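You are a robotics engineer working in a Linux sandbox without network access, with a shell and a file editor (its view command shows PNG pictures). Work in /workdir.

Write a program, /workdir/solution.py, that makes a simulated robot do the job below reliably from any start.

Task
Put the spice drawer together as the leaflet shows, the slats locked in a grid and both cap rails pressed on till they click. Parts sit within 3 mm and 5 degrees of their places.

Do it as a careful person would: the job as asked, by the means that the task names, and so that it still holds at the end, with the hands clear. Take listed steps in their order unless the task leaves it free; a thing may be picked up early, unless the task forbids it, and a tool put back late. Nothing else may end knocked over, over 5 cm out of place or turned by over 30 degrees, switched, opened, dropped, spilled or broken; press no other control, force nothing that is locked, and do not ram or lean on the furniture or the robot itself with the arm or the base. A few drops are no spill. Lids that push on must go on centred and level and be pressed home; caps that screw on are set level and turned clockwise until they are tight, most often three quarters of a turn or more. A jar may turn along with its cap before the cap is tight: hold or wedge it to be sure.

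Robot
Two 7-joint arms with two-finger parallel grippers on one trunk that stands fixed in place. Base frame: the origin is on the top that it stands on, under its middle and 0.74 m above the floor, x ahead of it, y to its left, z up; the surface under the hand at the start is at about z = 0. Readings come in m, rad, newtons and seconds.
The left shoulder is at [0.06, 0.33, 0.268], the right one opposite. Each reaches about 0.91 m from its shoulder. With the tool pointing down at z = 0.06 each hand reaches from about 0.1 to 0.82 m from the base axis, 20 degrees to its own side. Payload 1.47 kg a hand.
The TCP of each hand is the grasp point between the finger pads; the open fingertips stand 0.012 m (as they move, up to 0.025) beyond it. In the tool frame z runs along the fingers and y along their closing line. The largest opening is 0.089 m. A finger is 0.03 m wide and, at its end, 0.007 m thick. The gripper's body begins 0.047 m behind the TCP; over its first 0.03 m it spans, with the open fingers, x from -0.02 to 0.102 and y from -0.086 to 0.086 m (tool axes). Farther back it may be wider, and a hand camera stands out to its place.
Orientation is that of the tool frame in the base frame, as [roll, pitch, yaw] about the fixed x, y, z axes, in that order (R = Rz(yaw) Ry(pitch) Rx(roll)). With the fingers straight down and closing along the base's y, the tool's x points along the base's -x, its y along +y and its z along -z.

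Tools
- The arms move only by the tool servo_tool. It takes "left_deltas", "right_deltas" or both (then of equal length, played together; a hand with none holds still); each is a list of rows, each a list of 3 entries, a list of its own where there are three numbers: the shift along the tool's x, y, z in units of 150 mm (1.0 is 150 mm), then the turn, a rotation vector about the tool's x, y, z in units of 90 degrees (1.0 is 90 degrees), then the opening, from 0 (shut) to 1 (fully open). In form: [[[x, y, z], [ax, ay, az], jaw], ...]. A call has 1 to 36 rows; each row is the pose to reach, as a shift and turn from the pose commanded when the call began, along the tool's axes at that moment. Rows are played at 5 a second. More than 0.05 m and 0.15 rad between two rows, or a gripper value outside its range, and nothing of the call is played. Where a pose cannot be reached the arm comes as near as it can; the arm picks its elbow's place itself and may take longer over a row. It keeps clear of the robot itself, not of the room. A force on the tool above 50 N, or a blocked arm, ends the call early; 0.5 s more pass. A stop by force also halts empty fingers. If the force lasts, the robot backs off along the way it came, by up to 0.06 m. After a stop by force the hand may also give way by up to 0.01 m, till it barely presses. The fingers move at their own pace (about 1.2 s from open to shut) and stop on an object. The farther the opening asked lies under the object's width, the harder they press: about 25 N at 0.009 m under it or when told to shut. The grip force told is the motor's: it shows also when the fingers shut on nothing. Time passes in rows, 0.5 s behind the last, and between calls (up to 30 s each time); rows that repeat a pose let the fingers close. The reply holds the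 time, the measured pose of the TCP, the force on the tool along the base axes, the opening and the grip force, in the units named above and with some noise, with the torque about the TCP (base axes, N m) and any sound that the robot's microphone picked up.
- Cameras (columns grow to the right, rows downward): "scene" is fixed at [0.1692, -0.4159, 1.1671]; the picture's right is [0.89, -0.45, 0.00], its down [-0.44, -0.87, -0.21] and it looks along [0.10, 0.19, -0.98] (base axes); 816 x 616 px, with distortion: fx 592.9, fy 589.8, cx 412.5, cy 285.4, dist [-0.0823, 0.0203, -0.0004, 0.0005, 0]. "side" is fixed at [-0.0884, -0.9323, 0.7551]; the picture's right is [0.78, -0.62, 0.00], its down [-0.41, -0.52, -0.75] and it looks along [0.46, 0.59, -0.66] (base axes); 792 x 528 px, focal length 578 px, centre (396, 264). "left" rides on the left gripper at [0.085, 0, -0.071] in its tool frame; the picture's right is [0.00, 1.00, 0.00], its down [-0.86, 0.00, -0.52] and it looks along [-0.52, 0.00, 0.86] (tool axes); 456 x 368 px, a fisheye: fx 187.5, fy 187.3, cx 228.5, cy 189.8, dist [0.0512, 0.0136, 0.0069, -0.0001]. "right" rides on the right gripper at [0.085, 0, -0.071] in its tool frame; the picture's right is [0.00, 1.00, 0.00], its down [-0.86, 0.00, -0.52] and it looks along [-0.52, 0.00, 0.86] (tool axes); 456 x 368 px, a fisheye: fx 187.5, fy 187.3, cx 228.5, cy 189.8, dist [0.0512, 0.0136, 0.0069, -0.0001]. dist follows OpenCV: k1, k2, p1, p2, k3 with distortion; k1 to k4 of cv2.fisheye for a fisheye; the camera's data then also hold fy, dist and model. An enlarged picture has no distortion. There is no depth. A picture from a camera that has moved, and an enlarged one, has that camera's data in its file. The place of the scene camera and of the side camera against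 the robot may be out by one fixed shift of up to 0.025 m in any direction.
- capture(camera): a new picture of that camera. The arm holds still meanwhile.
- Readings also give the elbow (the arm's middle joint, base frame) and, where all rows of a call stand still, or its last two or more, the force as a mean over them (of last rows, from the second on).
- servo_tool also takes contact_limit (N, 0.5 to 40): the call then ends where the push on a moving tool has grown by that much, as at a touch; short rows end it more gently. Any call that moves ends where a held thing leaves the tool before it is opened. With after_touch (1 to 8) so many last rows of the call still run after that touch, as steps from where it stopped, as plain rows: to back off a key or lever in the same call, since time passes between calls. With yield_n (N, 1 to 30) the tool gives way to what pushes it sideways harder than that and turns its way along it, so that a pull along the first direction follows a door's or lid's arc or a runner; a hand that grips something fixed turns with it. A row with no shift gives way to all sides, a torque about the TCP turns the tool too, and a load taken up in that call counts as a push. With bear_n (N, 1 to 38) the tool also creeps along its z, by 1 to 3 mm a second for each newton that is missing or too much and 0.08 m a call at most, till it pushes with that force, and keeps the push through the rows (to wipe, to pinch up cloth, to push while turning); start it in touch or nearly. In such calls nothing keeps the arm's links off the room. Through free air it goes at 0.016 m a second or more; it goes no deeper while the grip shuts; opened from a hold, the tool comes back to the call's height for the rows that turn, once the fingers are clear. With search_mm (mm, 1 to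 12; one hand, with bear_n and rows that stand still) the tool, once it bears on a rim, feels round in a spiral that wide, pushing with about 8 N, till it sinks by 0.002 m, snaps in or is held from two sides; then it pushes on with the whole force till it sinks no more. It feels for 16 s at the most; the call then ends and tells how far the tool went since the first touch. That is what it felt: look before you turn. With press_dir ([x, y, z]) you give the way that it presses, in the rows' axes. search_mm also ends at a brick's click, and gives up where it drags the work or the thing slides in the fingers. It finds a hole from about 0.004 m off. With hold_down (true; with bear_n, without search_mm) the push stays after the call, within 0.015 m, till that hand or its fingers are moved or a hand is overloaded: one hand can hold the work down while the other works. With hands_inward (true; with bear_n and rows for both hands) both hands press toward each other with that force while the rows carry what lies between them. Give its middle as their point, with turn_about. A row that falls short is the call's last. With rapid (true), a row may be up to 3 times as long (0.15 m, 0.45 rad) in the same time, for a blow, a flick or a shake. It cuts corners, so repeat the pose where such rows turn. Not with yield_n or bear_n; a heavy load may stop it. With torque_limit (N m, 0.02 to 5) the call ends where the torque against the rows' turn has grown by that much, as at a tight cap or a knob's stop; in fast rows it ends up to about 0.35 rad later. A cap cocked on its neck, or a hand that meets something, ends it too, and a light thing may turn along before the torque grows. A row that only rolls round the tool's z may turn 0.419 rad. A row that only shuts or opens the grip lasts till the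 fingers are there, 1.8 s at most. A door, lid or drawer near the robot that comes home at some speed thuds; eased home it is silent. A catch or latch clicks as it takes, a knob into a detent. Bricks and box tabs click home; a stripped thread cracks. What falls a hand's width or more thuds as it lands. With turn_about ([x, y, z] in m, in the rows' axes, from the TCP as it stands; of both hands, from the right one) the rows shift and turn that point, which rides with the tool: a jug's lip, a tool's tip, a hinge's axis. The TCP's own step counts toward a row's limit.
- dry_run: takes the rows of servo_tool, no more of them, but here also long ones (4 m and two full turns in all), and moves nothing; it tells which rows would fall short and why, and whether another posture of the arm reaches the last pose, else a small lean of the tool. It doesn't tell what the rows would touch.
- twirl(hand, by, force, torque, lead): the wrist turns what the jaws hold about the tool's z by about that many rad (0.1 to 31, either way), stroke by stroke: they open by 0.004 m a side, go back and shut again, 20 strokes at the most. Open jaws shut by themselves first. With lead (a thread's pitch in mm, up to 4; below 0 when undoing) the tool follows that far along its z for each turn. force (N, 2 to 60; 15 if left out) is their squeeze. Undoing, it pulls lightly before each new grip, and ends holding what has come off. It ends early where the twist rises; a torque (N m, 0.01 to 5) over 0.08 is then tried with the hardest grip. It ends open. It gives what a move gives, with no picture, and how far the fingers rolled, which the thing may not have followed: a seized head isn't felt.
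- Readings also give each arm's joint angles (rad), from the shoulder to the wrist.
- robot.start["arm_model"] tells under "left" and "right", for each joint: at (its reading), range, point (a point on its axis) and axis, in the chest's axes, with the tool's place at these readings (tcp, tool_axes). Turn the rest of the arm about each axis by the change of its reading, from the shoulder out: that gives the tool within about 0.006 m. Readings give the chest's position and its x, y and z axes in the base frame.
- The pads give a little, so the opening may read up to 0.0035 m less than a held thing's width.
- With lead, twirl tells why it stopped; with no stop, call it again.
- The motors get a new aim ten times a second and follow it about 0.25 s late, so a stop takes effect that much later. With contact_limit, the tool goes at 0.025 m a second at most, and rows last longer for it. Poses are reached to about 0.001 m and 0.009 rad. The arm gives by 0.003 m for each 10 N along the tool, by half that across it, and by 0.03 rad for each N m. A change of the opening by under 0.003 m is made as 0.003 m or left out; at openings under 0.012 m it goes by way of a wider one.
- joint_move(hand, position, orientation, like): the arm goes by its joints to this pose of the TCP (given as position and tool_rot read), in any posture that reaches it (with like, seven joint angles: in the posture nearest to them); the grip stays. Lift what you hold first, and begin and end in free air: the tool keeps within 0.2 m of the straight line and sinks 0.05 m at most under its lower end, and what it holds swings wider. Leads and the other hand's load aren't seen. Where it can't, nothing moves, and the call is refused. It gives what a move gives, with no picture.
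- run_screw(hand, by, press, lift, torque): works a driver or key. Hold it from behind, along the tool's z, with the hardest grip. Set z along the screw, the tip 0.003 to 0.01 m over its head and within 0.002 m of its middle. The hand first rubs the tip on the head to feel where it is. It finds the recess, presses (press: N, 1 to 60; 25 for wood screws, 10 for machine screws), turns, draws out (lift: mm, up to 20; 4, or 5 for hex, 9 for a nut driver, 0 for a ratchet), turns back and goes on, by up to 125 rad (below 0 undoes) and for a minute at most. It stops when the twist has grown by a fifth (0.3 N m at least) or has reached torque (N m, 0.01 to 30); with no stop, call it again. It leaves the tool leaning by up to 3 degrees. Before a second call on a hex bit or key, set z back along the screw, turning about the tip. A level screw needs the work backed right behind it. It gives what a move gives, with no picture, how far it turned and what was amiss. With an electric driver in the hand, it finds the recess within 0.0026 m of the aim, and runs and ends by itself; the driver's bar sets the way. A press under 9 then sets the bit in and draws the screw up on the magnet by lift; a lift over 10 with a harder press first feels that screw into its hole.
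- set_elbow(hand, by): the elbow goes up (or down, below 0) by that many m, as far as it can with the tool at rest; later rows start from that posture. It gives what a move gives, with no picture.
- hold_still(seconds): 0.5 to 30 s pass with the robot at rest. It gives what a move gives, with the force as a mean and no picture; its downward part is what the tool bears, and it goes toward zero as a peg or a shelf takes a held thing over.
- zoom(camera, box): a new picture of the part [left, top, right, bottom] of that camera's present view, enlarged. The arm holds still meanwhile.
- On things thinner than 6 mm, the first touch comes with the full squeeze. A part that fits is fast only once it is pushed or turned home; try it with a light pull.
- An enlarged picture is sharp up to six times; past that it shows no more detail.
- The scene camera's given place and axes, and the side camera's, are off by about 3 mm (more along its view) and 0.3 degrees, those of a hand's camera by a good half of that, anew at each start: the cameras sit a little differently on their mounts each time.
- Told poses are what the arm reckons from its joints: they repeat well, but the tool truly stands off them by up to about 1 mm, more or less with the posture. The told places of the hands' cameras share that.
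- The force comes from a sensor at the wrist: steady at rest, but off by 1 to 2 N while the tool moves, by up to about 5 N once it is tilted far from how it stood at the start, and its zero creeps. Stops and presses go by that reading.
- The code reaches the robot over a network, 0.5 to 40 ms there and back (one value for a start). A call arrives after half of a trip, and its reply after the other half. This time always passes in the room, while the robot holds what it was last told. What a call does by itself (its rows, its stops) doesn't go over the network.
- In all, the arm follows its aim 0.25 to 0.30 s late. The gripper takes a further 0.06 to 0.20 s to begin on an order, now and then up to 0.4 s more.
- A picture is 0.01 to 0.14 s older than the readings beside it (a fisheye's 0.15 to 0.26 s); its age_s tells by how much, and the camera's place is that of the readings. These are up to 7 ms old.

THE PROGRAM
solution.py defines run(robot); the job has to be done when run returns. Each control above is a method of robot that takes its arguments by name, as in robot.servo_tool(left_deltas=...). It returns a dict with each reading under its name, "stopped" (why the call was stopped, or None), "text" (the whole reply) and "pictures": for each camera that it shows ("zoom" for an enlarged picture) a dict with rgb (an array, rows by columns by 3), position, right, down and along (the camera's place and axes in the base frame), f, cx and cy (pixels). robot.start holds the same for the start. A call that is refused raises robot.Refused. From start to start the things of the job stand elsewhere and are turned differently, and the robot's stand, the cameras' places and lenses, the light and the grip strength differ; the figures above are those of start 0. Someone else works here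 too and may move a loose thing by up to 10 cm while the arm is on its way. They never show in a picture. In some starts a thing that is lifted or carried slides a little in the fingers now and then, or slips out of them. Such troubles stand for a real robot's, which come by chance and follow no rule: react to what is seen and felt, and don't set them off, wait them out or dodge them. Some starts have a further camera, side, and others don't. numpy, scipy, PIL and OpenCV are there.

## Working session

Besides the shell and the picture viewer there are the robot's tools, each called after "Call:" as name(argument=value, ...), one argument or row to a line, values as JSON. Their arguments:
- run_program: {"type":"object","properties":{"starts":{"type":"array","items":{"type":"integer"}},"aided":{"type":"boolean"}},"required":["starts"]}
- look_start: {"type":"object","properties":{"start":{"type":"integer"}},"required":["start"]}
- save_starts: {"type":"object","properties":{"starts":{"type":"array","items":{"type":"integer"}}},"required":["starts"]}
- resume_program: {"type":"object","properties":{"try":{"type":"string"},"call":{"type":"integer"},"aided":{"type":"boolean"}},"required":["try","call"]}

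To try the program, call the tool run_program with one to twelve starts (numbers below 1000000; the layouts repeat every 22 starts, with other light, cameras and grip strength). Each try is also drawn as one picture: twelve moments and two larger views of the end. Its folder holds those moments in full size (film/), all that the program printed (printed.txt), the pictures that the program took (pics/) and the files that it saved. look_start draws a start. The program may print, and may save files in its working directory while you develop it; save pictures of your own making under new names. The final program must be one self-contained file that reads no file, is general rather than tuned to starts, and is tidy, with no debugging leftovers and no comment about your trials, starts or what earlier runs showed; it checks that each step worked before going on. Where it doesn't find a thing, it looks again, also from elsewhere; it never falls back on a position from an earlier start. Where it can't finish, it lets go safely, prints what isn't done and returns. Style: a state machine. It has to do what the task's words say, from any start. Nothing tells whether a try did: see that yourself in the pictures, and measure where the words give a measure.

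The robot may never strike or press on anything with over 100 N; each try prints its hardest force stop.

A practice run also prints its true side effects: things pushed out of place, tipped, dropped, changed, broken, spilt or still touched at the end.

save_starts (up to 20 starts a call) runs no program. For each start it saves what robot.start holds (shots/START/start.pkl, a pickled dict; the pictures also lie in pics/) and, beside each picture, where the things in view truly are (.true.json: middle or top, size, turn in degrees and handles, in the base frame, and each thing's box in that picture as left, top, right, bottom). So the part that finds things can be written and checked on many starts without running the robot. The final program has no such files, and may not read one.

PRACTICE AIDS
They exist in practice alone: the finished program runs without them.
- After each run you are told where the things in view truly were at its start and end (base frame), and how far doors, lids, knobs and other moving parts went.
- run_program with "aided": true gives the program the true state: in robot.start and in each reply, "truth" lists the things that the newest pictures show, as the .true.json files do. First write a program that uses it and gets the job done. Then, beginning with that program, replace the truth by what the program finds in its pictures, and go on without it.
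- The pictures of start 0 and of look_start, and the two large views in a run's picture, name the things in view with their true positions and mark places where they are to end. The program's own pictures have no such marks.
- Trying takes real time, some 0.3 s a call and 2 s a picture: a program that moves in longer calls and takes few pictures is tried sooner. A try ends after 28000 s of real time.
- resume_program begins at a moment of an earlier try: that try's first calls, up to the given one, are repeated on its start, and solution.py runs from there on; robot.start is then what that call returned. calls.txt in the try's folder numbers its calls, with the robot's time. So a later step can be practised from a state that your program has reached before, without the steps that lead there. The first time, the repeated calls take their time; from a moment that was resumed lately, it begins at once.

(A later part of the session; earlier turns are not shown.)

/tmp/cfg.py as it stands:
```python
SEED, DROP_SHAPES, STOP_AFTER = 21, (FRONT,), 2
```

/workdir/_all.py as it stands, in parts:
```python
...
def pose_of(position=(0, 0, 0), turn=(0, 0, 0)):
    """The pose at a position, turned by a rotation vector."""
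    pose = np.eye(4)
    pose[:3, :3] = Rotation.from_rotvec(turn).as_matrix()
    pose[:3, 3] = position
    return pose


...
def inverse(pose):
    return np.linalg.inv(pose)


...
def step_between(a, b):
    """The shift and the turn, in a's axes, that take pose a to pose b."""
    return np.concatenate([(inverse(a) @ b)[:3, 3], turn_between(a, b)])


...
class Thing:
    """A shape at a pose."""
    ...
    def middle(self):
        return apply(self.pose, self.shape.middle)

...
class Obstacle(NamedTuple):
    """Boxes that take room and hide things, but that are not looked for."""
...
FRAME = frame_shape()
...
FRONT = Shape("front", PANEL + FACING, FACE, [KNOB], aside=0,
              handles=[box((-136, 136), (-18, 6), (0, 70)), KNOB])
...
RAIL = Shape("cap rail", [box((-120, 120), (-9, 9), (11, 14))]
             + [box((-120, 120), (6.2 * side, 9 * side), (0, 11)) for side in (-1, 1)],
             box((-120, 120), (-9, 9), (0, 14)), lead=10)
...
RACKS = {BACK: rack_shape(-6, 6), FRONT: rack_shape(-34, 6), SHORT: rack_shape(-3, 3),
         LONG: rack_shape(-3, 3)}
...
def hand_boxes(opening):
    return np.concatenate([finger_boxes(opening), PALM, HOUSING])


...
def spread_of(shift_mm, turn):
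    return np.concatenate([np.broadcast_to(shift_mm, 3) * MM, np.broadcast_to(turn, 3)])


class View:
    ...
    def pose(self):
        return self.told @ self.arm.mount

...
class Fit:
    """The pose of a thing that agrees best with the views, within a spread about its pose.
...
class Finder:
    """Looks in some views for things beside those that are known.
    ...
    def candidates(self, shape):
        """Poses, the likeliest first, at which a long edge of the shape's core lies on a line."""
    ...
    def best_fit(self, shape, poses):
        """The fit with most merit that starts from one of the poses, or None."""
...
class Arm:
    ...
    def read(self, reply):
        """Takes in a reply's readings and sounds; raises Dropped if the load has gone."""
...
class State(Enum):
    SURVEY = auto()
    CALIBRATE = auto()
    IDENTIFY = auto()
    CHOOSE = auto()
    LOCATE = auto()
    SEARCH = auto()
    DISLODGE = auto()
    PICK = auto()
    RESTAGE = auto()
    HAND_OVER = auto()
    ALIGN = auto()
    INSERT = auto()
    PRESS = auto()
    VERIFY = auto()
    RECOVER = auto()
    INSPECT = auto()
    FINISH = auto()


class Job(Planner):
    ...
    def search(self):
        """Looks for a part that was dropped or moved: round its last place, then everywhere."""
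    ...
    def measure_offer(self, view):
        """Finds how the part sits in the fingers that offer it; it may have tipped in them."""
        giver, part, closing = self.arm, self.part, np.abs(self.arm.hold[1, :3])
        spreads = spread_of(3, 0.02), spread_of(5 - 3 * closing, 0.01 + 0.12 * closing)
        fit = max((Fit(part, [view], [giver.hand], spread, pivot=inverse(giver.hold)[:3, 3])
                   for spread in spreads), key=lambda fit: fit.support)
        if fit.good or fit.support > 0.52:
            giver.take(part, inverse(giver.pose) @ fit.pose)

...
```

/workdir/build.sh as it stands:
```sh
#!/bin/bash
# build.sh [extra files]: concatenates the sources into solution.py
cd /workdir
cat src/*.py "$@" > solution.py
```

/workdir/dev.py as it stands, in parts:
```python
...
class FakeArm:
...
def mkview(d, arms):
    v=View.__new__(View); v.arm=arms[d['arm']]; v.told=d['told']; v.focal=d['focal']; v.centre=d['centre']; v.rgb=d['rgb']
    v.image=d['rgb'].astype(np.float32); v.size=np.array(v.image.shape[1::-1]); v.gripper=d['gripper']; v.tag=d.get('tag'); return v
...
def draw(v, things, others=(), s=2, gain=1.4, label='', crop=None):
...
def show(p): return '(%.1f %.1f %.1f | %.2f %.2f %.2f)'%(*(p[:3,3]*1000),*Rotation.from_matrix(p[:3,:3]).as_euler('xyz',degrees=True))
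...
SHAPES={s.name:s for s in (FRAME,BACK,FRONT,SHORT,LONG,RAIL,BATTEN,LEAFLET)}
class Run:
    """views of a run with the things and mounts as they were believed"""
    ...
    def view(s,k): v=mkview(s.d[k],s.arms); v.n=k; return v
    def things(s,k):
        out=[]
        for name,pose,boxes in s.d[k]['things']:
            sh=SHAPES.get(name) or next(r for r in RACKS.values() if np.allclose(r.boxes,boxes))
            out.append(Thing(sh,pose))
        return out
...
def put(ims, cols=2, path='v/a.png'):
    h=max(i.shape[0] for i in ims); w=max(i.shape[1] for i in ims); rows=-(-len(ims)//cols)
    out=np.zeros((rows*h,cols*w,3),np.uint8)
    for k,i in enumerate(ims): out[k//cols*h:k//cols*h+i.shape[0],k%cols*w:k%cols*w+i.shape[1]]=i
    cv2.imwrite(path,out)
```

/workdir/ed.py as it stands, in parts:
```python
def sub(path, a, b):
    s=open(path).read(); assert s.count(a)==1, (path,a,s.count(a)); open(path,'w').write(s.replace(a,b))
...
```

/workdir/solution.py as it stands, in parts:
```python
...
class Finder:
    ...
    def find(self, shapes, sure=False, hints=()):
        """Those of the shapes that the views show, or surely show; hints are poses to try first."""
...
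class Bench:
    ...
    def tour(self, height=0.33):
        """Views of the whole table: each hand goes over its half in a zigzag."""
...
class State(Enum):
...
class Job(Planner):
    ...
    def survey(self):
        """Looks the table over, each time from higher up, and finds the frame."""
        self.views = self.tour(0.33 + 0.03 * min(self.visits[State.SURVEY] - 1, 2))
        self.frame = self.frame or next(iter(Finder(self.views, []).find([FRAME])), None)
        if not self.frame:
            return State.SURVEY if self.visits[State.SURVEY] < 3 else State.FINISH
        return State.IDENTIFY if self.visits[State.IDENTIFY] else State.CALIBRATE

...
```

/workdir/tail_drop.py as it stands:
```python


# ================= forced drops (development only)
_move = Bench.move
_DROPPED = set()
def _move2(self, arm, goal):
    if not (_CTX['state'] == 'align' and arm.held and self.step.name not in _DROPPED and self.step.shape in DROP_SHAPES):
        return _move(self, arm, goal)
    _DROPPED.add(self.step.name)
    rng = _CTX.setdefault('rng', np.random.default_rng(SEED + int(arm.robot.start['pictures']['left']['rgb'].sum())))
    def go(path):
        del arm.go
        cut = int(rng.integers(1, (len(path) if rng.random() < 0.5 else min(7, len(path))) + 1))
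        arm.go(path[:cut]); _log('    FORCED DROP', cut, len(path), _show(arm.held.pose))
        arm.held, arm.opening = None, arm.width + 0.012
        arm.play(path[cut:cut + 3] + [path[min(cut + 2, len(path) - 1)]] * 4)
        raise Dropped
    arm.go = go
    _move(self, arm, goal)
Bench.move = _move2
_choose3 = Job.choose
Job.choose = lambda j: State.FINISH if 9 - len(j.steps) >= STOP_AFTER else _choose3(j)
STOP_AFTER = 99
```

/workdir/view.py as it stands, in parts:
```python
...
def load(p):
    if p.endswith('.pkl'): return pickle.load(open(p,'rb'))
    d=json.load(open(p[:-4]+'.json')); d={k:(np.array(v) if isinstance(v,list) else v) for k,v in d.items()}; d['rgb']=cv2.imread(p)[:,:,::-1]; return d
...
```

```bash
cd /workdir && cat > t35.py <<'EOF'
from dev import *
R=Run('runs/047_start5'); S=pickle.load(open('runs/047_start5/states.pkl','rb'))
hs=[s for s in S if s['state']=='HAND_OVER']
ims=[]
for k,s in zip((36,37),hs):
    v=R.view(k); T=R.things(k)
    part=max((t for t in T if t.shape in (*RACKS,RAIL)),key=lambda t:t.middle[2])
    hold=s['arms'][1]['hold']
    hand=Obstacle(part.pose@inverse(hold),hand_boxes(0.0255)); pivot=inverse(hold)[:3,3]; pv=pose_of(pivot)
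    best=None
    for sp in (spread_of(3,0.02),spread_of(3,0.12),spread_of(2,(0.05,0.2,0.2)),spread_of(3,0.2)):
        f=Fit(part,[v],[hand],sp,pivot=pivot)
        print(k,'%.2f %.2f n%d %s'%(f.support,f.end_support,f.seen,np.round(step_between(part.pose@pv,f.pose@pv)*1000)))
        if best is None or f.support+f.end_support>best.support+best.end_support: best=f
    ims.append(draw(v,[Thing(FRONT,best.pose)],[hand],s=2,label=str(k)))
put(ims,2)
EOF
python t35.py
```

```text
36 0.63 0.22 n329 [  3.  -1.   1.  19.   7. -70.]
36 0.68 0.28 n393 [  6.   4.  -2. 113.  18. -72.]
36 0.67 0.26 n395 [  3.   4.  -1. 109.  22. -72.]
36 0.69 0.28 n393 [  6.   4.  -2. 113.  17. -72.]
37 0.56 0.15 n344 [ -3.   5.   6.  26. -13.  12.]
37 0.51 0.26 n594 [  -1.   -5.    6. -199.  -26.    6.]
37 0.52 0.19 n346 [   1.   -3.   -3.   20. -293.  -19.]
37 0.52 0.27 n594 [  -1.   -5.    6. -199.  -26.    6.]
```

View /workdir/v/a.png

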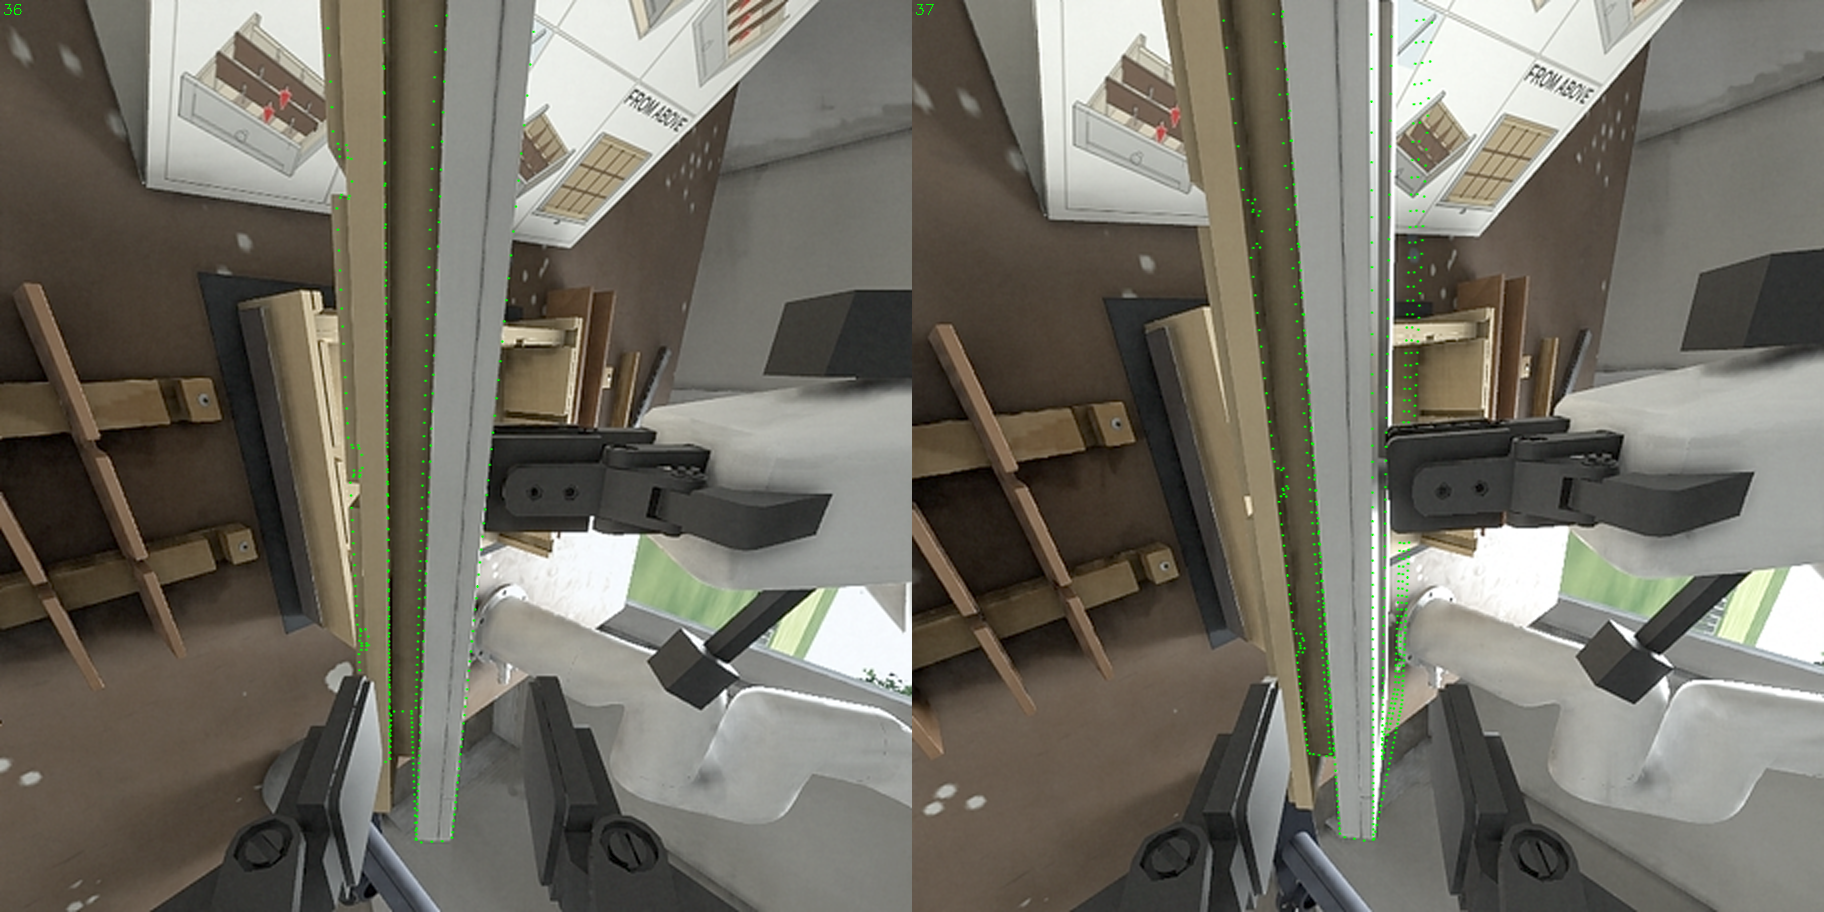

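```bash
cd /workdir && cat > t36.py <<'EOF'
from dev import *
for run in sorted(glob.glob('runs/04[1267]_*')+glob.glob('runs/03[5-9]_*')):
    try: D=pickle.load(open(run+'/data.pkl','rb')); S=pickle.load(open(run+'/states.pkl','rb'))
    except Exception as e: continue
    hs=[s for s in S if s['state']=='HAND_OVER' and s['things'][s['part']][0]=='front']
    for k,d in enumerate(D):
        if d['tag']!='hand_over': continue
        arm=FakeArm(d['arm']); arm.mount=d['mount']; v=mkview(d,{d['arm']:arm})
        T=[Thing(SHAPES.get(n) or next(r for r in RACKS.values() if np.allclose(r.boxes,b)),p) for n,p,b in d['things']]
        part=max((t for t in T if t.shape in (*RACKS,RAIL)),key=lambda t:t.middle[2])
        if part.shape is not FRONT or not hs: continue
        s=hs.pop(0); a=s['arms'][s['arm']]; hold=a['hold']; w=s['grasp'][1]
        hand=Obstacle(part.pose@inverse(hold),hand_boxes(w)); closing=np.abs(hold[1,:3]); pivot=inverse(hold)[:3,3]; pv=pose_of(pivot)
        fs=[Fit(part,[v],[hand],sp,pivot=pivot) for sp in (spread_of(3,0.02),spread_of(5-3*closing,0.01+0.12*closing),spread_of(3,0.1))]
        print(run[5:],k,'w%.0f'%(w*1000),' | '.join('%.2f %.2f %s'%(f.support,f.end_support,np.round(step_between(part.pose@pv,f.pose@pv)*1000).astype(int)) for f in fs))
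EOF
python t36.py
```

```text
037_start13 45 w26 0.65 0.55 [  3  -2  -1 -26  -1   8] | 0.64 0.56 [  3  -2  -1 -19   1   9] | 0.66 0.55 [  3  -2   0 -30  -4   8]
037_start17 45 w26 0.75 0.57 [  1  -1  -1 -15   9   2] | 0.75 0.56 [  0  -1  -1 -13   7   2] | 0.75 0.56 [  1  -2  -1 -15  10   2]
037_start20 45 w70 0.71 0.56 [  0  -2  -2 -15   2   3] | 0.70 0.58 [  0  -1  -2 -11   0   3] | 0.71 0.56 [  0  -2  -2 -17   1   3]
037_start3 53 w70 0.72 0.55 [-3  0 -1 -4 -8  2] | 0.73 0.57 [-1  0 -1 -5  0  2] | 0.72 0.56 [-1  0 -1 -7 -1  2]
037_start5 45 w70 0.77 0.64 [-1  1 -2 -6 -2 -3] | 0.77 0.64 [-1  1 -2 -4 -2 -3] | 0.77 0.64 [-2  1 -2 -4 -4 -3]
046_start45 47 w70 0.74 0.58 [ 1  0 -1 -5 -9 -3] | 0.74 0.59 [ 1  1 -2 -4 -5 -3] | 0.75 0.61 [  0   0   0  -6 -22  -3]
046_start46 77 w73 0.32 0.33 [-1  2  0  6  9  3] | 0.32 0.31 [-1  2  0  5 -3  2] | 0.30 0.32 [ 0 -3  1 61 21 51]
046_start46 78 w70 0.30 0.34 [ -1   2  -1  10 -11  -2] | 0.74 0.63 [ -2   4  -1   4  -4 137] | 0.74 0.63 [ -1   4   0   5  -6 137]
046_start46 79 w70 0.30 0.27 [-1  3 -1 11 -8  0] | 0.75 0.55 [ -2  -3  -2   2  -3 222] | 0.76 0.57 [ -2  -3  -3   4  -6 222]
046_start46 80 w70 0.26 0.27 [-2  2  0  8  5  6] | 0.73 0.40 [  0  -2  -1   0  -2 222] | 0.74 0.45 [ -1  -2  -2   3  -7 222]
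046_start46 81 w70 0.27 0.25 [-2  2  1  2  3  7] | 0.76 0.58 [ -2  -3  -2   2  -3 228] | 0.28 0.29 [ -1   1  -2   2 -60 110]
046_start46 82 w70 0.25 0.24 [ 0  2 -1  6 -9  4] | 0.72 0.40 [  1  -2  -1  -1  -1 229] | 0.76 0.60 [ -2  -3  -2   4  -3 229]
046_start47 45 w26 0.75 0.68 [ 0  0 -1  3  0 60] | 0.75 0.68 [ 0  0 -1  2  0 60] | 0.75 0.68 [ 0  0 -1  3  1 60]
046_start48 52 w70 0.61 0.47 [ -3   2  -3 -34  -4  -6] | 0.58 0.40 [ -3   3  -3 -22  -2  -6] | 0.68 0.70 [ -1   1   2 -51 -42  -5]
046_start49 45 w26 0.29 0.26 [  1   2  -3 -16 -15   6] | 0.56 0.28 [   0    0    1    4    8 -120] | 0.65 0.24 [   1    5   -2   92   29 -121]
046_start50 45 w70 0.75 0.57 [-3 -6 -2 -2 -6 -8] | 0.75 0.56 [-3 -6 -2 -2 -4 -8] | 0.73 0.67 [ -4  -5  -3  14  -7 -10]
047_start0 50 w26 0.72 0.54 [  1  -1  -1 -17   8   7] | 0.72 0.54 [  1  -1  -1 -15   6   7] | 0.72 0.53 [  1  -1  -1 -19  10   7]
047_start10 45 w26 0.51 0.36 [-2  2 -6 11 14 -3] | 0.48 0.31 [ 0  1 -3 -4  3 -5] | 0.68 0.52 [  -1   -1    1 -129    1   -3]
047_start2 36 w26 0.73 0.60 [ 0 -1 -1 -8  2  5] | 0.73 0.60 [ 0 -1 -1 -7  1  5] | 0.73 0.60 [ 0 -1 -1 -8  2  5]
047_start5 36 w26 0.63 0.22 [  3  -1   1  19   7 -70] | 0.61 0.19 [  1  -1   1  15   4 -71] | 0.69 0.28 [  6   4  -2 113  19 -72]
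047_start5 37 w26 0.56 0.15 [ -3   5   6  26 -13  12] | 0.52 0.24 [ 9 -4  1 12  0  9] | 0.52 0.26 [  -1   -5    7 -199  -28    5]
047_start8 36 w70 0.63 0.46 [ 0  0 -2 -9  1 -2] | 0.62 0.45 [ 1  0 -1 -8  1 -1] | 0.63 0.47 [ 0  0 -2 -9  2 -2]
047_start9 36 w26 0.76 0.62 [  0  -2  -2 -14   2   2] | 0.76 0.62 [  0  -1  -2 -13   2   2] | 0.76 0.62 [  0  -2  -2 -15   3   2]
```

```bash
cd /workdir && cat ed.py && python - <<'EOF'
from ed import *
sub(G,'''        """Finds how the part sits in the fingers that offer it; it may have tipped in them."""
        giver, part, closing = self.arm, self.part, np.abs(self.arm.hold[1, :3])
        spreads = spread_of(3, 0.02), spread_of(5 - 3 * closing, 0.01 + 0.12 * closing)
''','''        """Finds how the part sits in the fingers that offer it. It may have tipped about their
        closing line; the heavy front may have swung any way."""
        giver, part, closing = self.arm, self.part, np.abs(self.arm.hold[1, :3])
        spreads = [spread_of(3, 0.02), spread_of(5 - 3 * closing, 0.01 + 0.12 * closing)]
        spreads += [spread_of(3, 0.1)] * (part.shape is FRONT)
''')
EOF
cat src/d_search.py
```

```text
def sub(path, a, b):
    s=open(path).read(); assert s.count(a)==1, (path,a,s.count(a)); open(path,'w').write(s.replace(a,b))
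def between(path, a, b, new):
    s=open(path).read(); i=s.index(a); j=s.index(b,i) if b else len(s); open(path,'w').write(s[:i]+new+s[j:])
G='src/g_job.py'; A='src/e_arm.py'; D='src/d_search.py'; V='src/c_vision.py'; GEO='src/a_geometry.py'; SH='src/b_shapes.py'; GR='src/f_grasps.py'


# ---------------------------------------------------------------- finding things

TURN_BINS = 16  # directions of edges that a sketch tells apart
CHANCE = 0.15  # how often a point meets an edge by chance
SHARP = 1.5  # px
CREASE = 0.4  # the weight of an edge between two seen faces, against an outline's
SUNK = 10.0  # the penalty for a point inside something known
CELL = 0.003  # the grid of the map of heights
IN_SIGHT = 0.2


def in_sight(points, views):
    """Which of the points lie well under one of the cameras."""
    eyes = np.array([view.pose[:2, 3] for view in views])
    return np.linalg.norm(points[..., None, :2] - eyes, axis=-1).min(axis=-1) < IN_SIGHT


class Sketch:
    """The straight edges of a view that neither the known things nor their print account for."""

    def __init__(self, view, known):
        self.view, self.pose = view, view.pose.astype(np.float32)
        starts, ways = view.segments[:, 0], view.segments[:, 1] - view.segments[:, 0]
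        probes = starts[:, None] + np.linspace(0.15, 0.85, 4)[:, None] * ways[:, None]
        aside = 2.5 * unit(ways)[:, None, ::-1] * (-1, 1)
        rays = view.rays(np.array([probes - aside, probes, probes + aside])).reshape(-1, 3)
        printed = [thing for thing in known if thing.shape is LEAFLET]
        solid = Solid(view.gripper, *[thing.placed for thing in printed + known])
        faces = solid.first_hit(view.pose[:3, 3], rays)[1].reshape(3, len(starts), 4)
        busy = 3 * (len(view.gripper[1]) + len(printed) * len(LEAFLET.boxes))
        taken = (faces != faces[1]).any(axis=0) | ((faces[1] >= 0) & (faces[1] < busy))
        self.free = taken.mean(axis=1) < 0.7
        self.remoteness = np.ones((TURN_BINS, *view.image.shape[:2]), np.uint8)
        turns = np.floor(np.arctan2(ways[:, 1], ways[:, 0]) * TURN_BINS / PI - 0.5).astype(int)
        for number, layer in enumerate(self.remoteness):
            chosen = view.segments[self.free & ((number - turns) % TURN_BINS < 2)]
            cv2.polylines(layer, list(np.round(16 * chosen).astype(np.int32)), False, 0, shift=4)
            layer[:] = 4 * np.minimum(cv2.distanceTransform(layer, cv2.DIST_L2, 3), 63)

    def evidence(self, points, tangents, blur):
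        """How much speaks for (above 0) or against an edge within blur px of each point."""
        view, turn = self.view, self.pose[:3, :3]
        local = turn.T @ (points - self.pose[:3, 3]).reshape(-1, 3).T
        u, v = local[:2] / np.maximum(local[2], 1e-3)
        column, row = (view.focal * w + float(c + 0.5) for w, c in zip((u, v), view.centre))
        inside = np.nonzero((column > 2) & (column < view.size[0] - 2)
                            & (row > 2) & (row < view.size[1] - 2))[0]
        way = turn.T @ np.broadcast_to(tangents, points.shape).reshape(-1, 3)[inside].T
        angle = np.arctan2(way[1] - v[inside] * way[2], way[0] - u[inside] * way[2])
        worth = np.exp(-0.5 * (np.arange(256) / 4 / blur) ** 2) - CHANCE
        result = np.zeros(len(u), np.float32)
        cells = (np.floor(angle * TURN_BINS / PI).astype(int) % TURN_BINS,
                 row[inside].astype(int), column[inside].astype(int))
        result[inside] = worth[self.remoteness[cells]]
        return result.reshape(points.shape[:-1])


def lines_in_space(sketches, sloping):
    """The edges that several sketches agree on, best first: (ends, sketch's and segment's number).

    An edge counts for more where the sketches show that it goes on beyond its ends.
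    """
    rises = np.arange(-0.45, 0.46, 0.025) if sloping else np.zeros(1)
    height, rise = (grid.ravel() for grid in np.meshgrid(np.arange(0, 0.125, 0.003), rises))
    shares, found = np.linspace(-0.875, 1.875, 12, dtype=np.float32)[:, None], []
    for number, sketch in enumerate(sketches):
        eye, rays = sketch.pose[:3, 3], sketch.view.rays(sketch.view.segments)
        rays = rays / np.maximum(-rays[..., 2:], 1e-3)
        flat = eye + rays * (eye[2] - 0.04)
        lengths = np.linalg.norm(flat[:, 1] - flat[:, 0], axis=1)
        chosen = np.nonzero(sketch.free & (lengths > (0.04 if sloping else 0.025))
                            & in_sight(flat.mean(axis=1), [other.view for other in sketches]))[0]
        for batch in np.array_split(chosen, 1 + len(chosen) * len(height) // 5000):
            levels = height[:, None] + rise[:, None] * lengths[batch, None, None] * (-0.5, 0.5)
            ends = (eye + rays[batch, None] * (eye[2] - levels[..., None])).astype(np.float32)
            ways = ends[:, :, 1:] - ends[:, :, :1]
            points = ends[:, :, :1] + shares * ways
            scores = sum(other.evidence(points, ways, SHARP)
                         for other in sketches if other is not sketch)
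            thirds = scores.reshape(*levels.shape[:2], 3, 4).mean(axis=3)
            before, scores, beyond = np.moveaxis(thirds, 2, 0)
            scores += np.clip(before, 0, scores) + np.clip(beyond, 0, scores)
            scores *= levels.min(axis=2) > -0.003
            for k, score, level, end in zip(batch, scores, levels, ends):
                for _ in range(2):
                    best = np.argmax(score)
                    if score[best] > 0.8:
                        found.append((score[best] * lengths[k], end[best].astype(float), number, k))
                    score[np.abs(level.mean(axis=1) - level[best].mean()) < 0.012] = 0
    return [entry[1:] for entry in sorted(found, key=lambda entry: -entry[0])]


def distinct(lines):
    """The lines without those that lie along an earlier one."""
    kept = np.zeros((0, 2, 3))
    for ends in lines:
        offsets = ends - kept.mean(axis=1)[:, None]
        aside = np.linalg.norm(np.cross(offsets, unit(kept[:, 1:] - kept[:, :1])), axis=2)
        near = np.linalg.norm(offsets.mean(axis=1), axis=1) < 0.08
        if not (near & (aside.max(axis=1) < 0.002)).any():
            kept = np.concatenate([kept, ends[None]])
    return kept


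def slid(poses, span, step):
    """The poses, each slid lengthwise in steps up to a span either way."""
    slides = np.linspace(-span, span, 2 + int(2 * span / step))[:, None, None, None]
    return (poses + slides * poses[:, :, :1] * (0, 0, 0, 1)).reshape(-1, 4, 4)


def look_alikes(shape, pose):
    """The other poses in which a part has the same outline."""
    middle = pose_of(shape.core.mean(axis=0))
    return [pose @ middle @ rolled(roll) @ pose_of(turn=(0, 0, flip)) @ inverse(middle)
            for roll in np.arange(0, 2 * PI, PI / 2 if shape is RAIL else PI)
            for flip in (0, PI)[:1 + shape.sided]][1:]


def squared(shape, pose):
    """The pose, rolled about the middle of its uppermost side till it lies squarely."""
    top = pose_of(shape.core.mean(axis=0) + np.round(pose[2, :3]) * np.ptp(shape.core, axis=0) / 2)
    return pose @ top @ rolled(-cant(pose)) @ inverse(top)


class Finder:
    """Looks in some views for things beside those that are known.

    They are taken to stand upright, unless they may have fallen from a pose before; that pose
    then decides between look-alikes where the views cannot.
    """

    def __init__(self, views, known, before=None):
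        self.views, self.known, self.before, self.fallen = views, [], before, before is not None
        eyes = np.array([view.pose[:2, 3] for view in views])
        self.origin, corner = eyes.min(axis=0) - 2 * IN_SIGHT, eyes.max(axis=0) + 2 * IN_SIGHT
        self.grid, self.relief = [np.arange(*ends, CELL) for ends in zip(self.origin, corner)], 0
        self.take_in(known)
        self.lines = lines_in_space(self.sketches, self.fallen)

    def take_in(self, things):
        """Counts things as known: maps their heights and sketches what is left unexplained."""
        self.known += things
        self.sketches = [Sketch(view, self.known) for view in self.views]
        solid = Solid(*[(thing.pose, thing.shape.body) for thing in things])
        eye, (xs, ys) = np.array([0, 0, 100.0]), self.grid
        shares = [solid.first_hit(eye, np.column_stack([x + 0 * ys, ys, 0 * ys]) - eye)[0]
                  for x in xs]
        self.relief = np.maximum(eye[2] * (1 - np.array(shares)), self.relief)

    def rough_scores(self, shape, count, poses, blur):
        """For each pose, how well the sketches bear out so many of the shape's edge points, less
        a penalty for those that would lie in something known."""
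        if len(poses) > 4000:
            return np.concatenate([self.rough_scores(shape, count, half, blur)
                                   for half in np.array_split(poses, 2)])
        index = np.random.default_rng(0).permutation(len(shape.points))[:count]
        own, tangents, outward, poses = (array.astype(np.float32) for array in (
            shape.points[index], shape.tangents[index], shape.outward[index], poses))
        turns, places = poses[:, :3, :3].transpose(0, 2, 1), poses[:, None, :3, 3]
        inner = np.clip(own, shape.core[0] + CELL, shape.core[1] - CELL) @ turns + places
        cells = (inner[..., :2] - self.origin) / CELL + 0.5
        cells = np.clip(cells, 0, np.array(self.relief.shape) - 1)
        sunk = inner[..., 2] < self.relief[tuple(np.moveaxis(cells.astype(int), 2, 0))] - CELL
        scores = -SUNK * sunk.sum(axis=1)
        points, tangents = own @ turns + places, tangents @ turns
        for sketch in self.sketches:
            near = np.nonzero(sketch.view.inside(sketch.view.project(poses[:, :3, 3])[0], -100))[0]
            eyes = np.einsum("nij,nj->ni", turns[near], sketch.pose[:3, 3] - poses[near, :3, 3])
            fronts = sum((eyes[:, None, k] - own[:, k]) * outward[:, k] > 0 for k in range(3))
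            facing = np.where(shape.convex[index], fronts == 1, 0) + CREASE * (fronts == 2)
            evidence = sketch.evidence(points[near], tangents[near], blur)
            scores[near] += (evidence * facing).sum(axis=1)
        return scores

    def ranked(self, shape, poses, blur, count):
        """So many of the poses with the best rough score, without those much like a better one."""
        poses = poses[np.argsort(-self.rough_scores(shape, 40, poses, blur))[:2000]]
        kept, marks = [], np.zeros((0, 2, 3))
        for pose in poses[np.argsort(-self.rough_scores(shape, 200, poses, blur))]:
            mark = apply(pose, shape.core)
            apart = np.linalg.norm(marks - mark, axis=2).max(axis=1)
            if (len(kept) < count and (apart > 2 * blur * MM).all()
                    and (apart < 0.06).sum() < count / 4):
                kept, marks = kept + [pose], np.concatenate([marks, mark[None]])
        return np.array(kept).reshape(-1, 4, 4)

    def climbed(self, shape, poses, blur):
        """The poses after a random climb in their rough score."""
        random, middle = np.random.default_rng(0), pose_of(shape.core.mean(axis=0))
        stride = blur * spread_of((1, 0.4, 0.4), (0.012, 0.004, 0.004))
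        for _ in range(5):
            steps = random.normal(size=(24, 6)) * stride * (np.arange(24) > 0)[:, None]
            trials = poses[:, None] @ [middle @ pose_of(step[:3], step[3:]) @ inverse(middle)
                                       for step in steps]
            scores = self.rough_scores(shape, 100, trials.reshape(-1, 4, 4), blur)
            poses = trials[np.arange(len(poses)), scores.reshape(-1, 24).argmax(axis=1)]
        return poses

    def candidates(self, shape):
        """Poses, the likeliest first, at which a long edge of the shape's core lies on a line."""
        rolls = np.arange(0, 2 * PI, PI / 18) if self.fallen else [shape.roll]
        edges = np.array([pose_of(turn=(0, 0, flip)) @ rolled(roll) @ pose_of((0, -y, -z))
                          for flip in (0, PI)[:1 + shape.sided] for roll in rolls
                          for y in shape.core[:, 1] for z in shape.core[:, 2]])
        section, found = np.unique(shape.corners[:, 1:], axis=0), np.zeros((0, 4, 4))
        lines = [ends for ends, number, k in self.lines if self.sketches[number].free[k]]
        for start, end in distinct(lines[:600]):
            way = unit(end - start)
            spare = np.ptp(shape.core[:, 0]) + 0.01 - np.linalg.norm(end - start)
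            poses = (pose_of((start + end) / 2, (0, 0, np.arctan2(way[1], way[0])))
                     @ pose_of(turn=(0, -np.arcsin(way[2]), 0)) @ edges)
            feet = (poses[:, 2, 1:3] @ section.T).min(axis=1) + poses[:, 2, 3]
            if spare > 0 and len(found) < 150000:
                poses = poses[(feet > -0.006) & (self.fallen | (feet < 0.012))]
                poses = slid(poses, spare / 2, 0.01 if self.fallen else 0.004)
                found = np.concatenate([found, poses])
        found = found[in_sight(found[:, :3, 3], self.views)]
        for blur, count in ((5, 60), (3, 30), (SHARP, 20)) if self.fallen else ():
            found = self.climbed(shape, self.ranked(shape, found, blur, count), blur)
        return self.ranked(shape, found, SHARP, 12)

    def merit(self, shape, fit):
        """How much speaks for a fit; nothing, if the thing would float or stick in another."""
        solid, table = Solid((fit.pose, shape.boxes)), (raised(TABLE.pose, -0.003), TABLE.boxes)
        firm = [thing for thing in self.known if thing.shape not in RACKS.values()]
        gap = solid.gap(solid_of([*self.known, TABLE]))
        if (not fit.good or fit.seen < 60 or gap > (0.005 if shape in (RAIL, BATTEN) else 0.012)
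                or solid.gap(solid_of(firm, table)) < -0.004):
            return 0
        turned = angle_between(self.before, fit.pose) if self.fallen else 0
        return fit.seen * fit.support ** 4 * np.exp(-0.5 * (gap / 0.006) ** 2 - 0.03 * turned)

    def fit_from(self, shape, pose, shift, turn):
        return Fit(Thing(shape, pose), self.views, self.known, spread_of(shift, turn))

    def best_fit(self, shape, poses):
        """The fit with most merit that starts from one of the poses, or None."""
        fits, turn = [], (0.05, 0.02, 0.01) if self.fallen else (0.015, 0.01, 0.01)
        for pose in poses:
            fit = self.fit_from(shape, pose, 2.5, turn)
            if fit.support > 0.33 and not fit.sure:
                pose, = self.ranked(shape, slid(fit.pose[None], shape.high[0], 0.003), SHARP, 1)
                fit = max(fit, self.fit_from(shape, pose, 2.5, turn), key=lambda f: f.evidence)
            alikes = look_alikes(shape, fit.pose) if fit.support > 0.33 and self.fallen else ()
            rivals = [self.fit_from(shape, pose, 1.5, (0.04, 0.006, 0.006)) for pose in alikes]
            fits += [fit for fit in [fit] + rivals if self.merit(shape, fit)]
            if any(fit.sure for fit in fits):
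                break
        return max(fits, default=None, key=lambda f: (1 + 0.2 * f.sure) * self.merit(shape, f))

    def settled(self, shape, fit):
        """The pose of a fit, not in the table, and squared unless the views speak against that.

        They tell little about the lean of a part on edge, whose foot is in its own shadow.
        """
        if abs(cant(fit.pose)) < 0.3:
            square = self.fit_from(shape, squared(shape, fit.pose), 1.5, (0.001, 0.006, 0.006))
            if square.support > fit.support - BENEFIT * (1 + 2.5 * abs(fit.pose[2, 2])):
                fit = square
        return raised(fit.pose, max(0, -shape.levels(fit.pose)[0]))

    def find(self, shapes, sure=False, hints=()):
        """Those of the shapes that the views show, or surely show; hints are poses to try first."""
        found = []
        for shape in shapes:
            fit = self.best_fit(shape, [*hints, *self.candidates(shape)][:4 if sure else None])
            if fit and (fit.sure or not sure):
                found.append(Thing(shape, self.settled(shape, fit)))
                self.take_in(found[-1:])
        return found
```

```bash
cd /workdir && cat > t37.py <<'EOF'
from dev import *
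import re
rows=[]
for run in sorted(glob.glob('runs/0[34]*')):
    try: L=open(run+'/log.txt').read().splitlines()
    except: continue
    if len(L)>1 and L[0].startswith('SURVEY'):
        l=next((l for l in L if 'fit frame v0-13' in l),None)
        if l: rows.append((float(re.search(r'sup (\S+)',l).group(1)),run))
rows.sort(); print(rows[:12]); print(np.mean([r[0] for r in rows]),np.std([r[0] for r in rows]),len(rows))
for sup,run in rows[:5]:
    R=Run(run); views=[R.view(k) for k in range(14)]
    true={n:a.mount for n,a in R.arms.items()}
    for scale in (0,-1):
        for n,a in R.arms.items():
            s=step_between(np.eye(4),true[n])*scale; a.mount=pose_of(s[:3],s[3:])
        out=[]
        for g in (views,views[:7],views[7:]):
            F=Finder(g,[]); f=F.best_fit(FRAME,F.candidates(FRAME))
            out.append('%.2f %.2f %s'%(f.support,f.end_support,show(f.pose)) if f else 'none')
        print(run[5:],scale,' || '.join(out))
EOF
python t37.py
```

```text
[(0.47, 'runs/042_start37'), (0.47, 'runs/047_start0'), (0.5, 'runs/046_start45'), (0.52, 'runs/042_start42'), (0.52, 'runs/042_start43'), (0.53, 'runs/047_start2'), (0.54, 'runs/047_start7'), (0.55, 'runs/046_start49'), (0.56, 'runs/042_start44'), (0.56, 'runs/046_start48'), (0.57, 'runs/036_start36'), (0.57, 'runs/037_start5')]
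0.5838235294117647 0.05052749431409497 34
042_start37 0 0.48 0.49 (314.5 -181.5 0.4 | -0.07 0.00 -179.87) || 0.67 0.65 (311.8 -179.5 1.4 | -0.26 0.12 0.09) || 0.70 0.69 (314.8 -181.7 0.7 | -0.03 0.04 -179.91)
042_start37 -1 0.49 0.47 (314.9 -183.1 2.1 | 0.29 0.06 -179.87) || 0.66 0.64 (309.4 -177.9 2.2 | -0.29 0.26 0.10) || 0.68 0.67 (314.9 -183.0 1.6 | 0.42 0.05 -179.85)
047_start0 0 0.48 0.48 (318.8 -181.0 -2.9 | 0.23 0.22 -179.90) || 0.65 0.62 (314.5 -179.0 0.1 | -0.20 0.02 0.24) || 0.70 0.70 (318.9 -181.3 -2.2 | -0.03 0.44 -179.99)
047_start0 -1 0.48 0.49 (321.6 -181.9 -4.4 | 0.12 0.67 179.94) || 0.60 0.58 (312.6 -178.0 0.0 | -0.37 0.20 0.37) || 0.71 0.71 (321.6 -181.9 -4.4 | 0.08 0.58 179.95)
046_start45 0 0.50 0.48 (314.9 -178.2 -0.0 | -0.10 -0.07 179.91) || 0.67 0.65 (313.3 -177.4 1.0 | -0.18 -0.17 179.86) || 0.70 0.70 (316.1 -179.4 2.1 | 0.05 -0.01 -0.08)
046_start45 -1 0.49 0.51 (316.6 -178.6 4.2 | -0.07 -0.03 179.99) || 0.65 0.64 (313.3 -175.7 1.6 | -0.22 -0.25 179.82) || 0.70 0.70 (316.7 -178.5 3.8 | -0.06 -0.05 179.96)
042_start42 0 0.52 0.54 (316.2 -180.9 3.0 | 0.27 -0.07 0.09) || 0.69 0.66 (313.6 -176.6 -0.9 | 0.10 -0.15 -0.09) || 0.70 0.72 (316.4 -181.2 3.6 | -0.02 0.10 -179.90)
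042_start42 -1 0.48 0.49 (316.9 -182.0 7.4 | -0.26 0.02 0.26) || 0.64 0.63 (313.2 -173.5 -2.1 | -0.23 0.17 179.79) || 0.68 0.69 (316.9 -182.1 7.5 | 0.23 0.01 -179.74)
042_start43 0 0.53 0.54 (316.0 -178.1 3.5 | 0.53 0.07 0.23) || 0.66 0.64 (314.9 -180.2 4.1 | -0.02 0.16 179.97) || 0.65 0.66 (316.7 -177.9 3.1 | -0.46 0.08 -179.79)
042_start43 -1 0.46 0.47 (316.9 -176.1 4.2 | -0.10 0.16 0.41) || 0.63 0.63 (314.4 -180.0 8.1 | -0.08 0.16 179.87) || 0.60 0.62 (317.3 -175.7 5.4 | -0.25 -0.02 -179.62)
```

```bash
cd /workdir && python - <<'EOF'
from ed import *
sub(G,'''        """Looks the table over, each time from higher up, and finds the frame."""
        self.views = self.tour(0.33 + 0.03 * min(self.visits[State.SURVEY] - 1, 2))
        self.frame = self.frame or next(iter(Finder(self.views, []).find([FRAME])), None)
''','''        """Looks the table over, each time from higher up, and finds the frame: in the views of
        one hand, since the two cameras do not agree before they are calibrated."""
        self.views = self.tour(0.33 + 0.03 * min(self.visits[State.SURVEY] - 1, 2))
        for arm in self.arms[::-1]:
            views = [view for view in self.views if view.arm is arm]
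            self.frame = self.frame or next(iter(Finder(views, []).find([FRAME])), None)
''')
EOF
echo "SEED, DROP_SHAPES, STOP_AFTER = 33, (BACK, FRONT, SHORT, LONG, RAIL), 99" > /tmp/cfg.py && ./build.sh tail_dev.py tail_drop.py /tmp/cfg.py && python -c "import ast;ast.parse(open('solution.py').read())"
```

```text
(no output)
```

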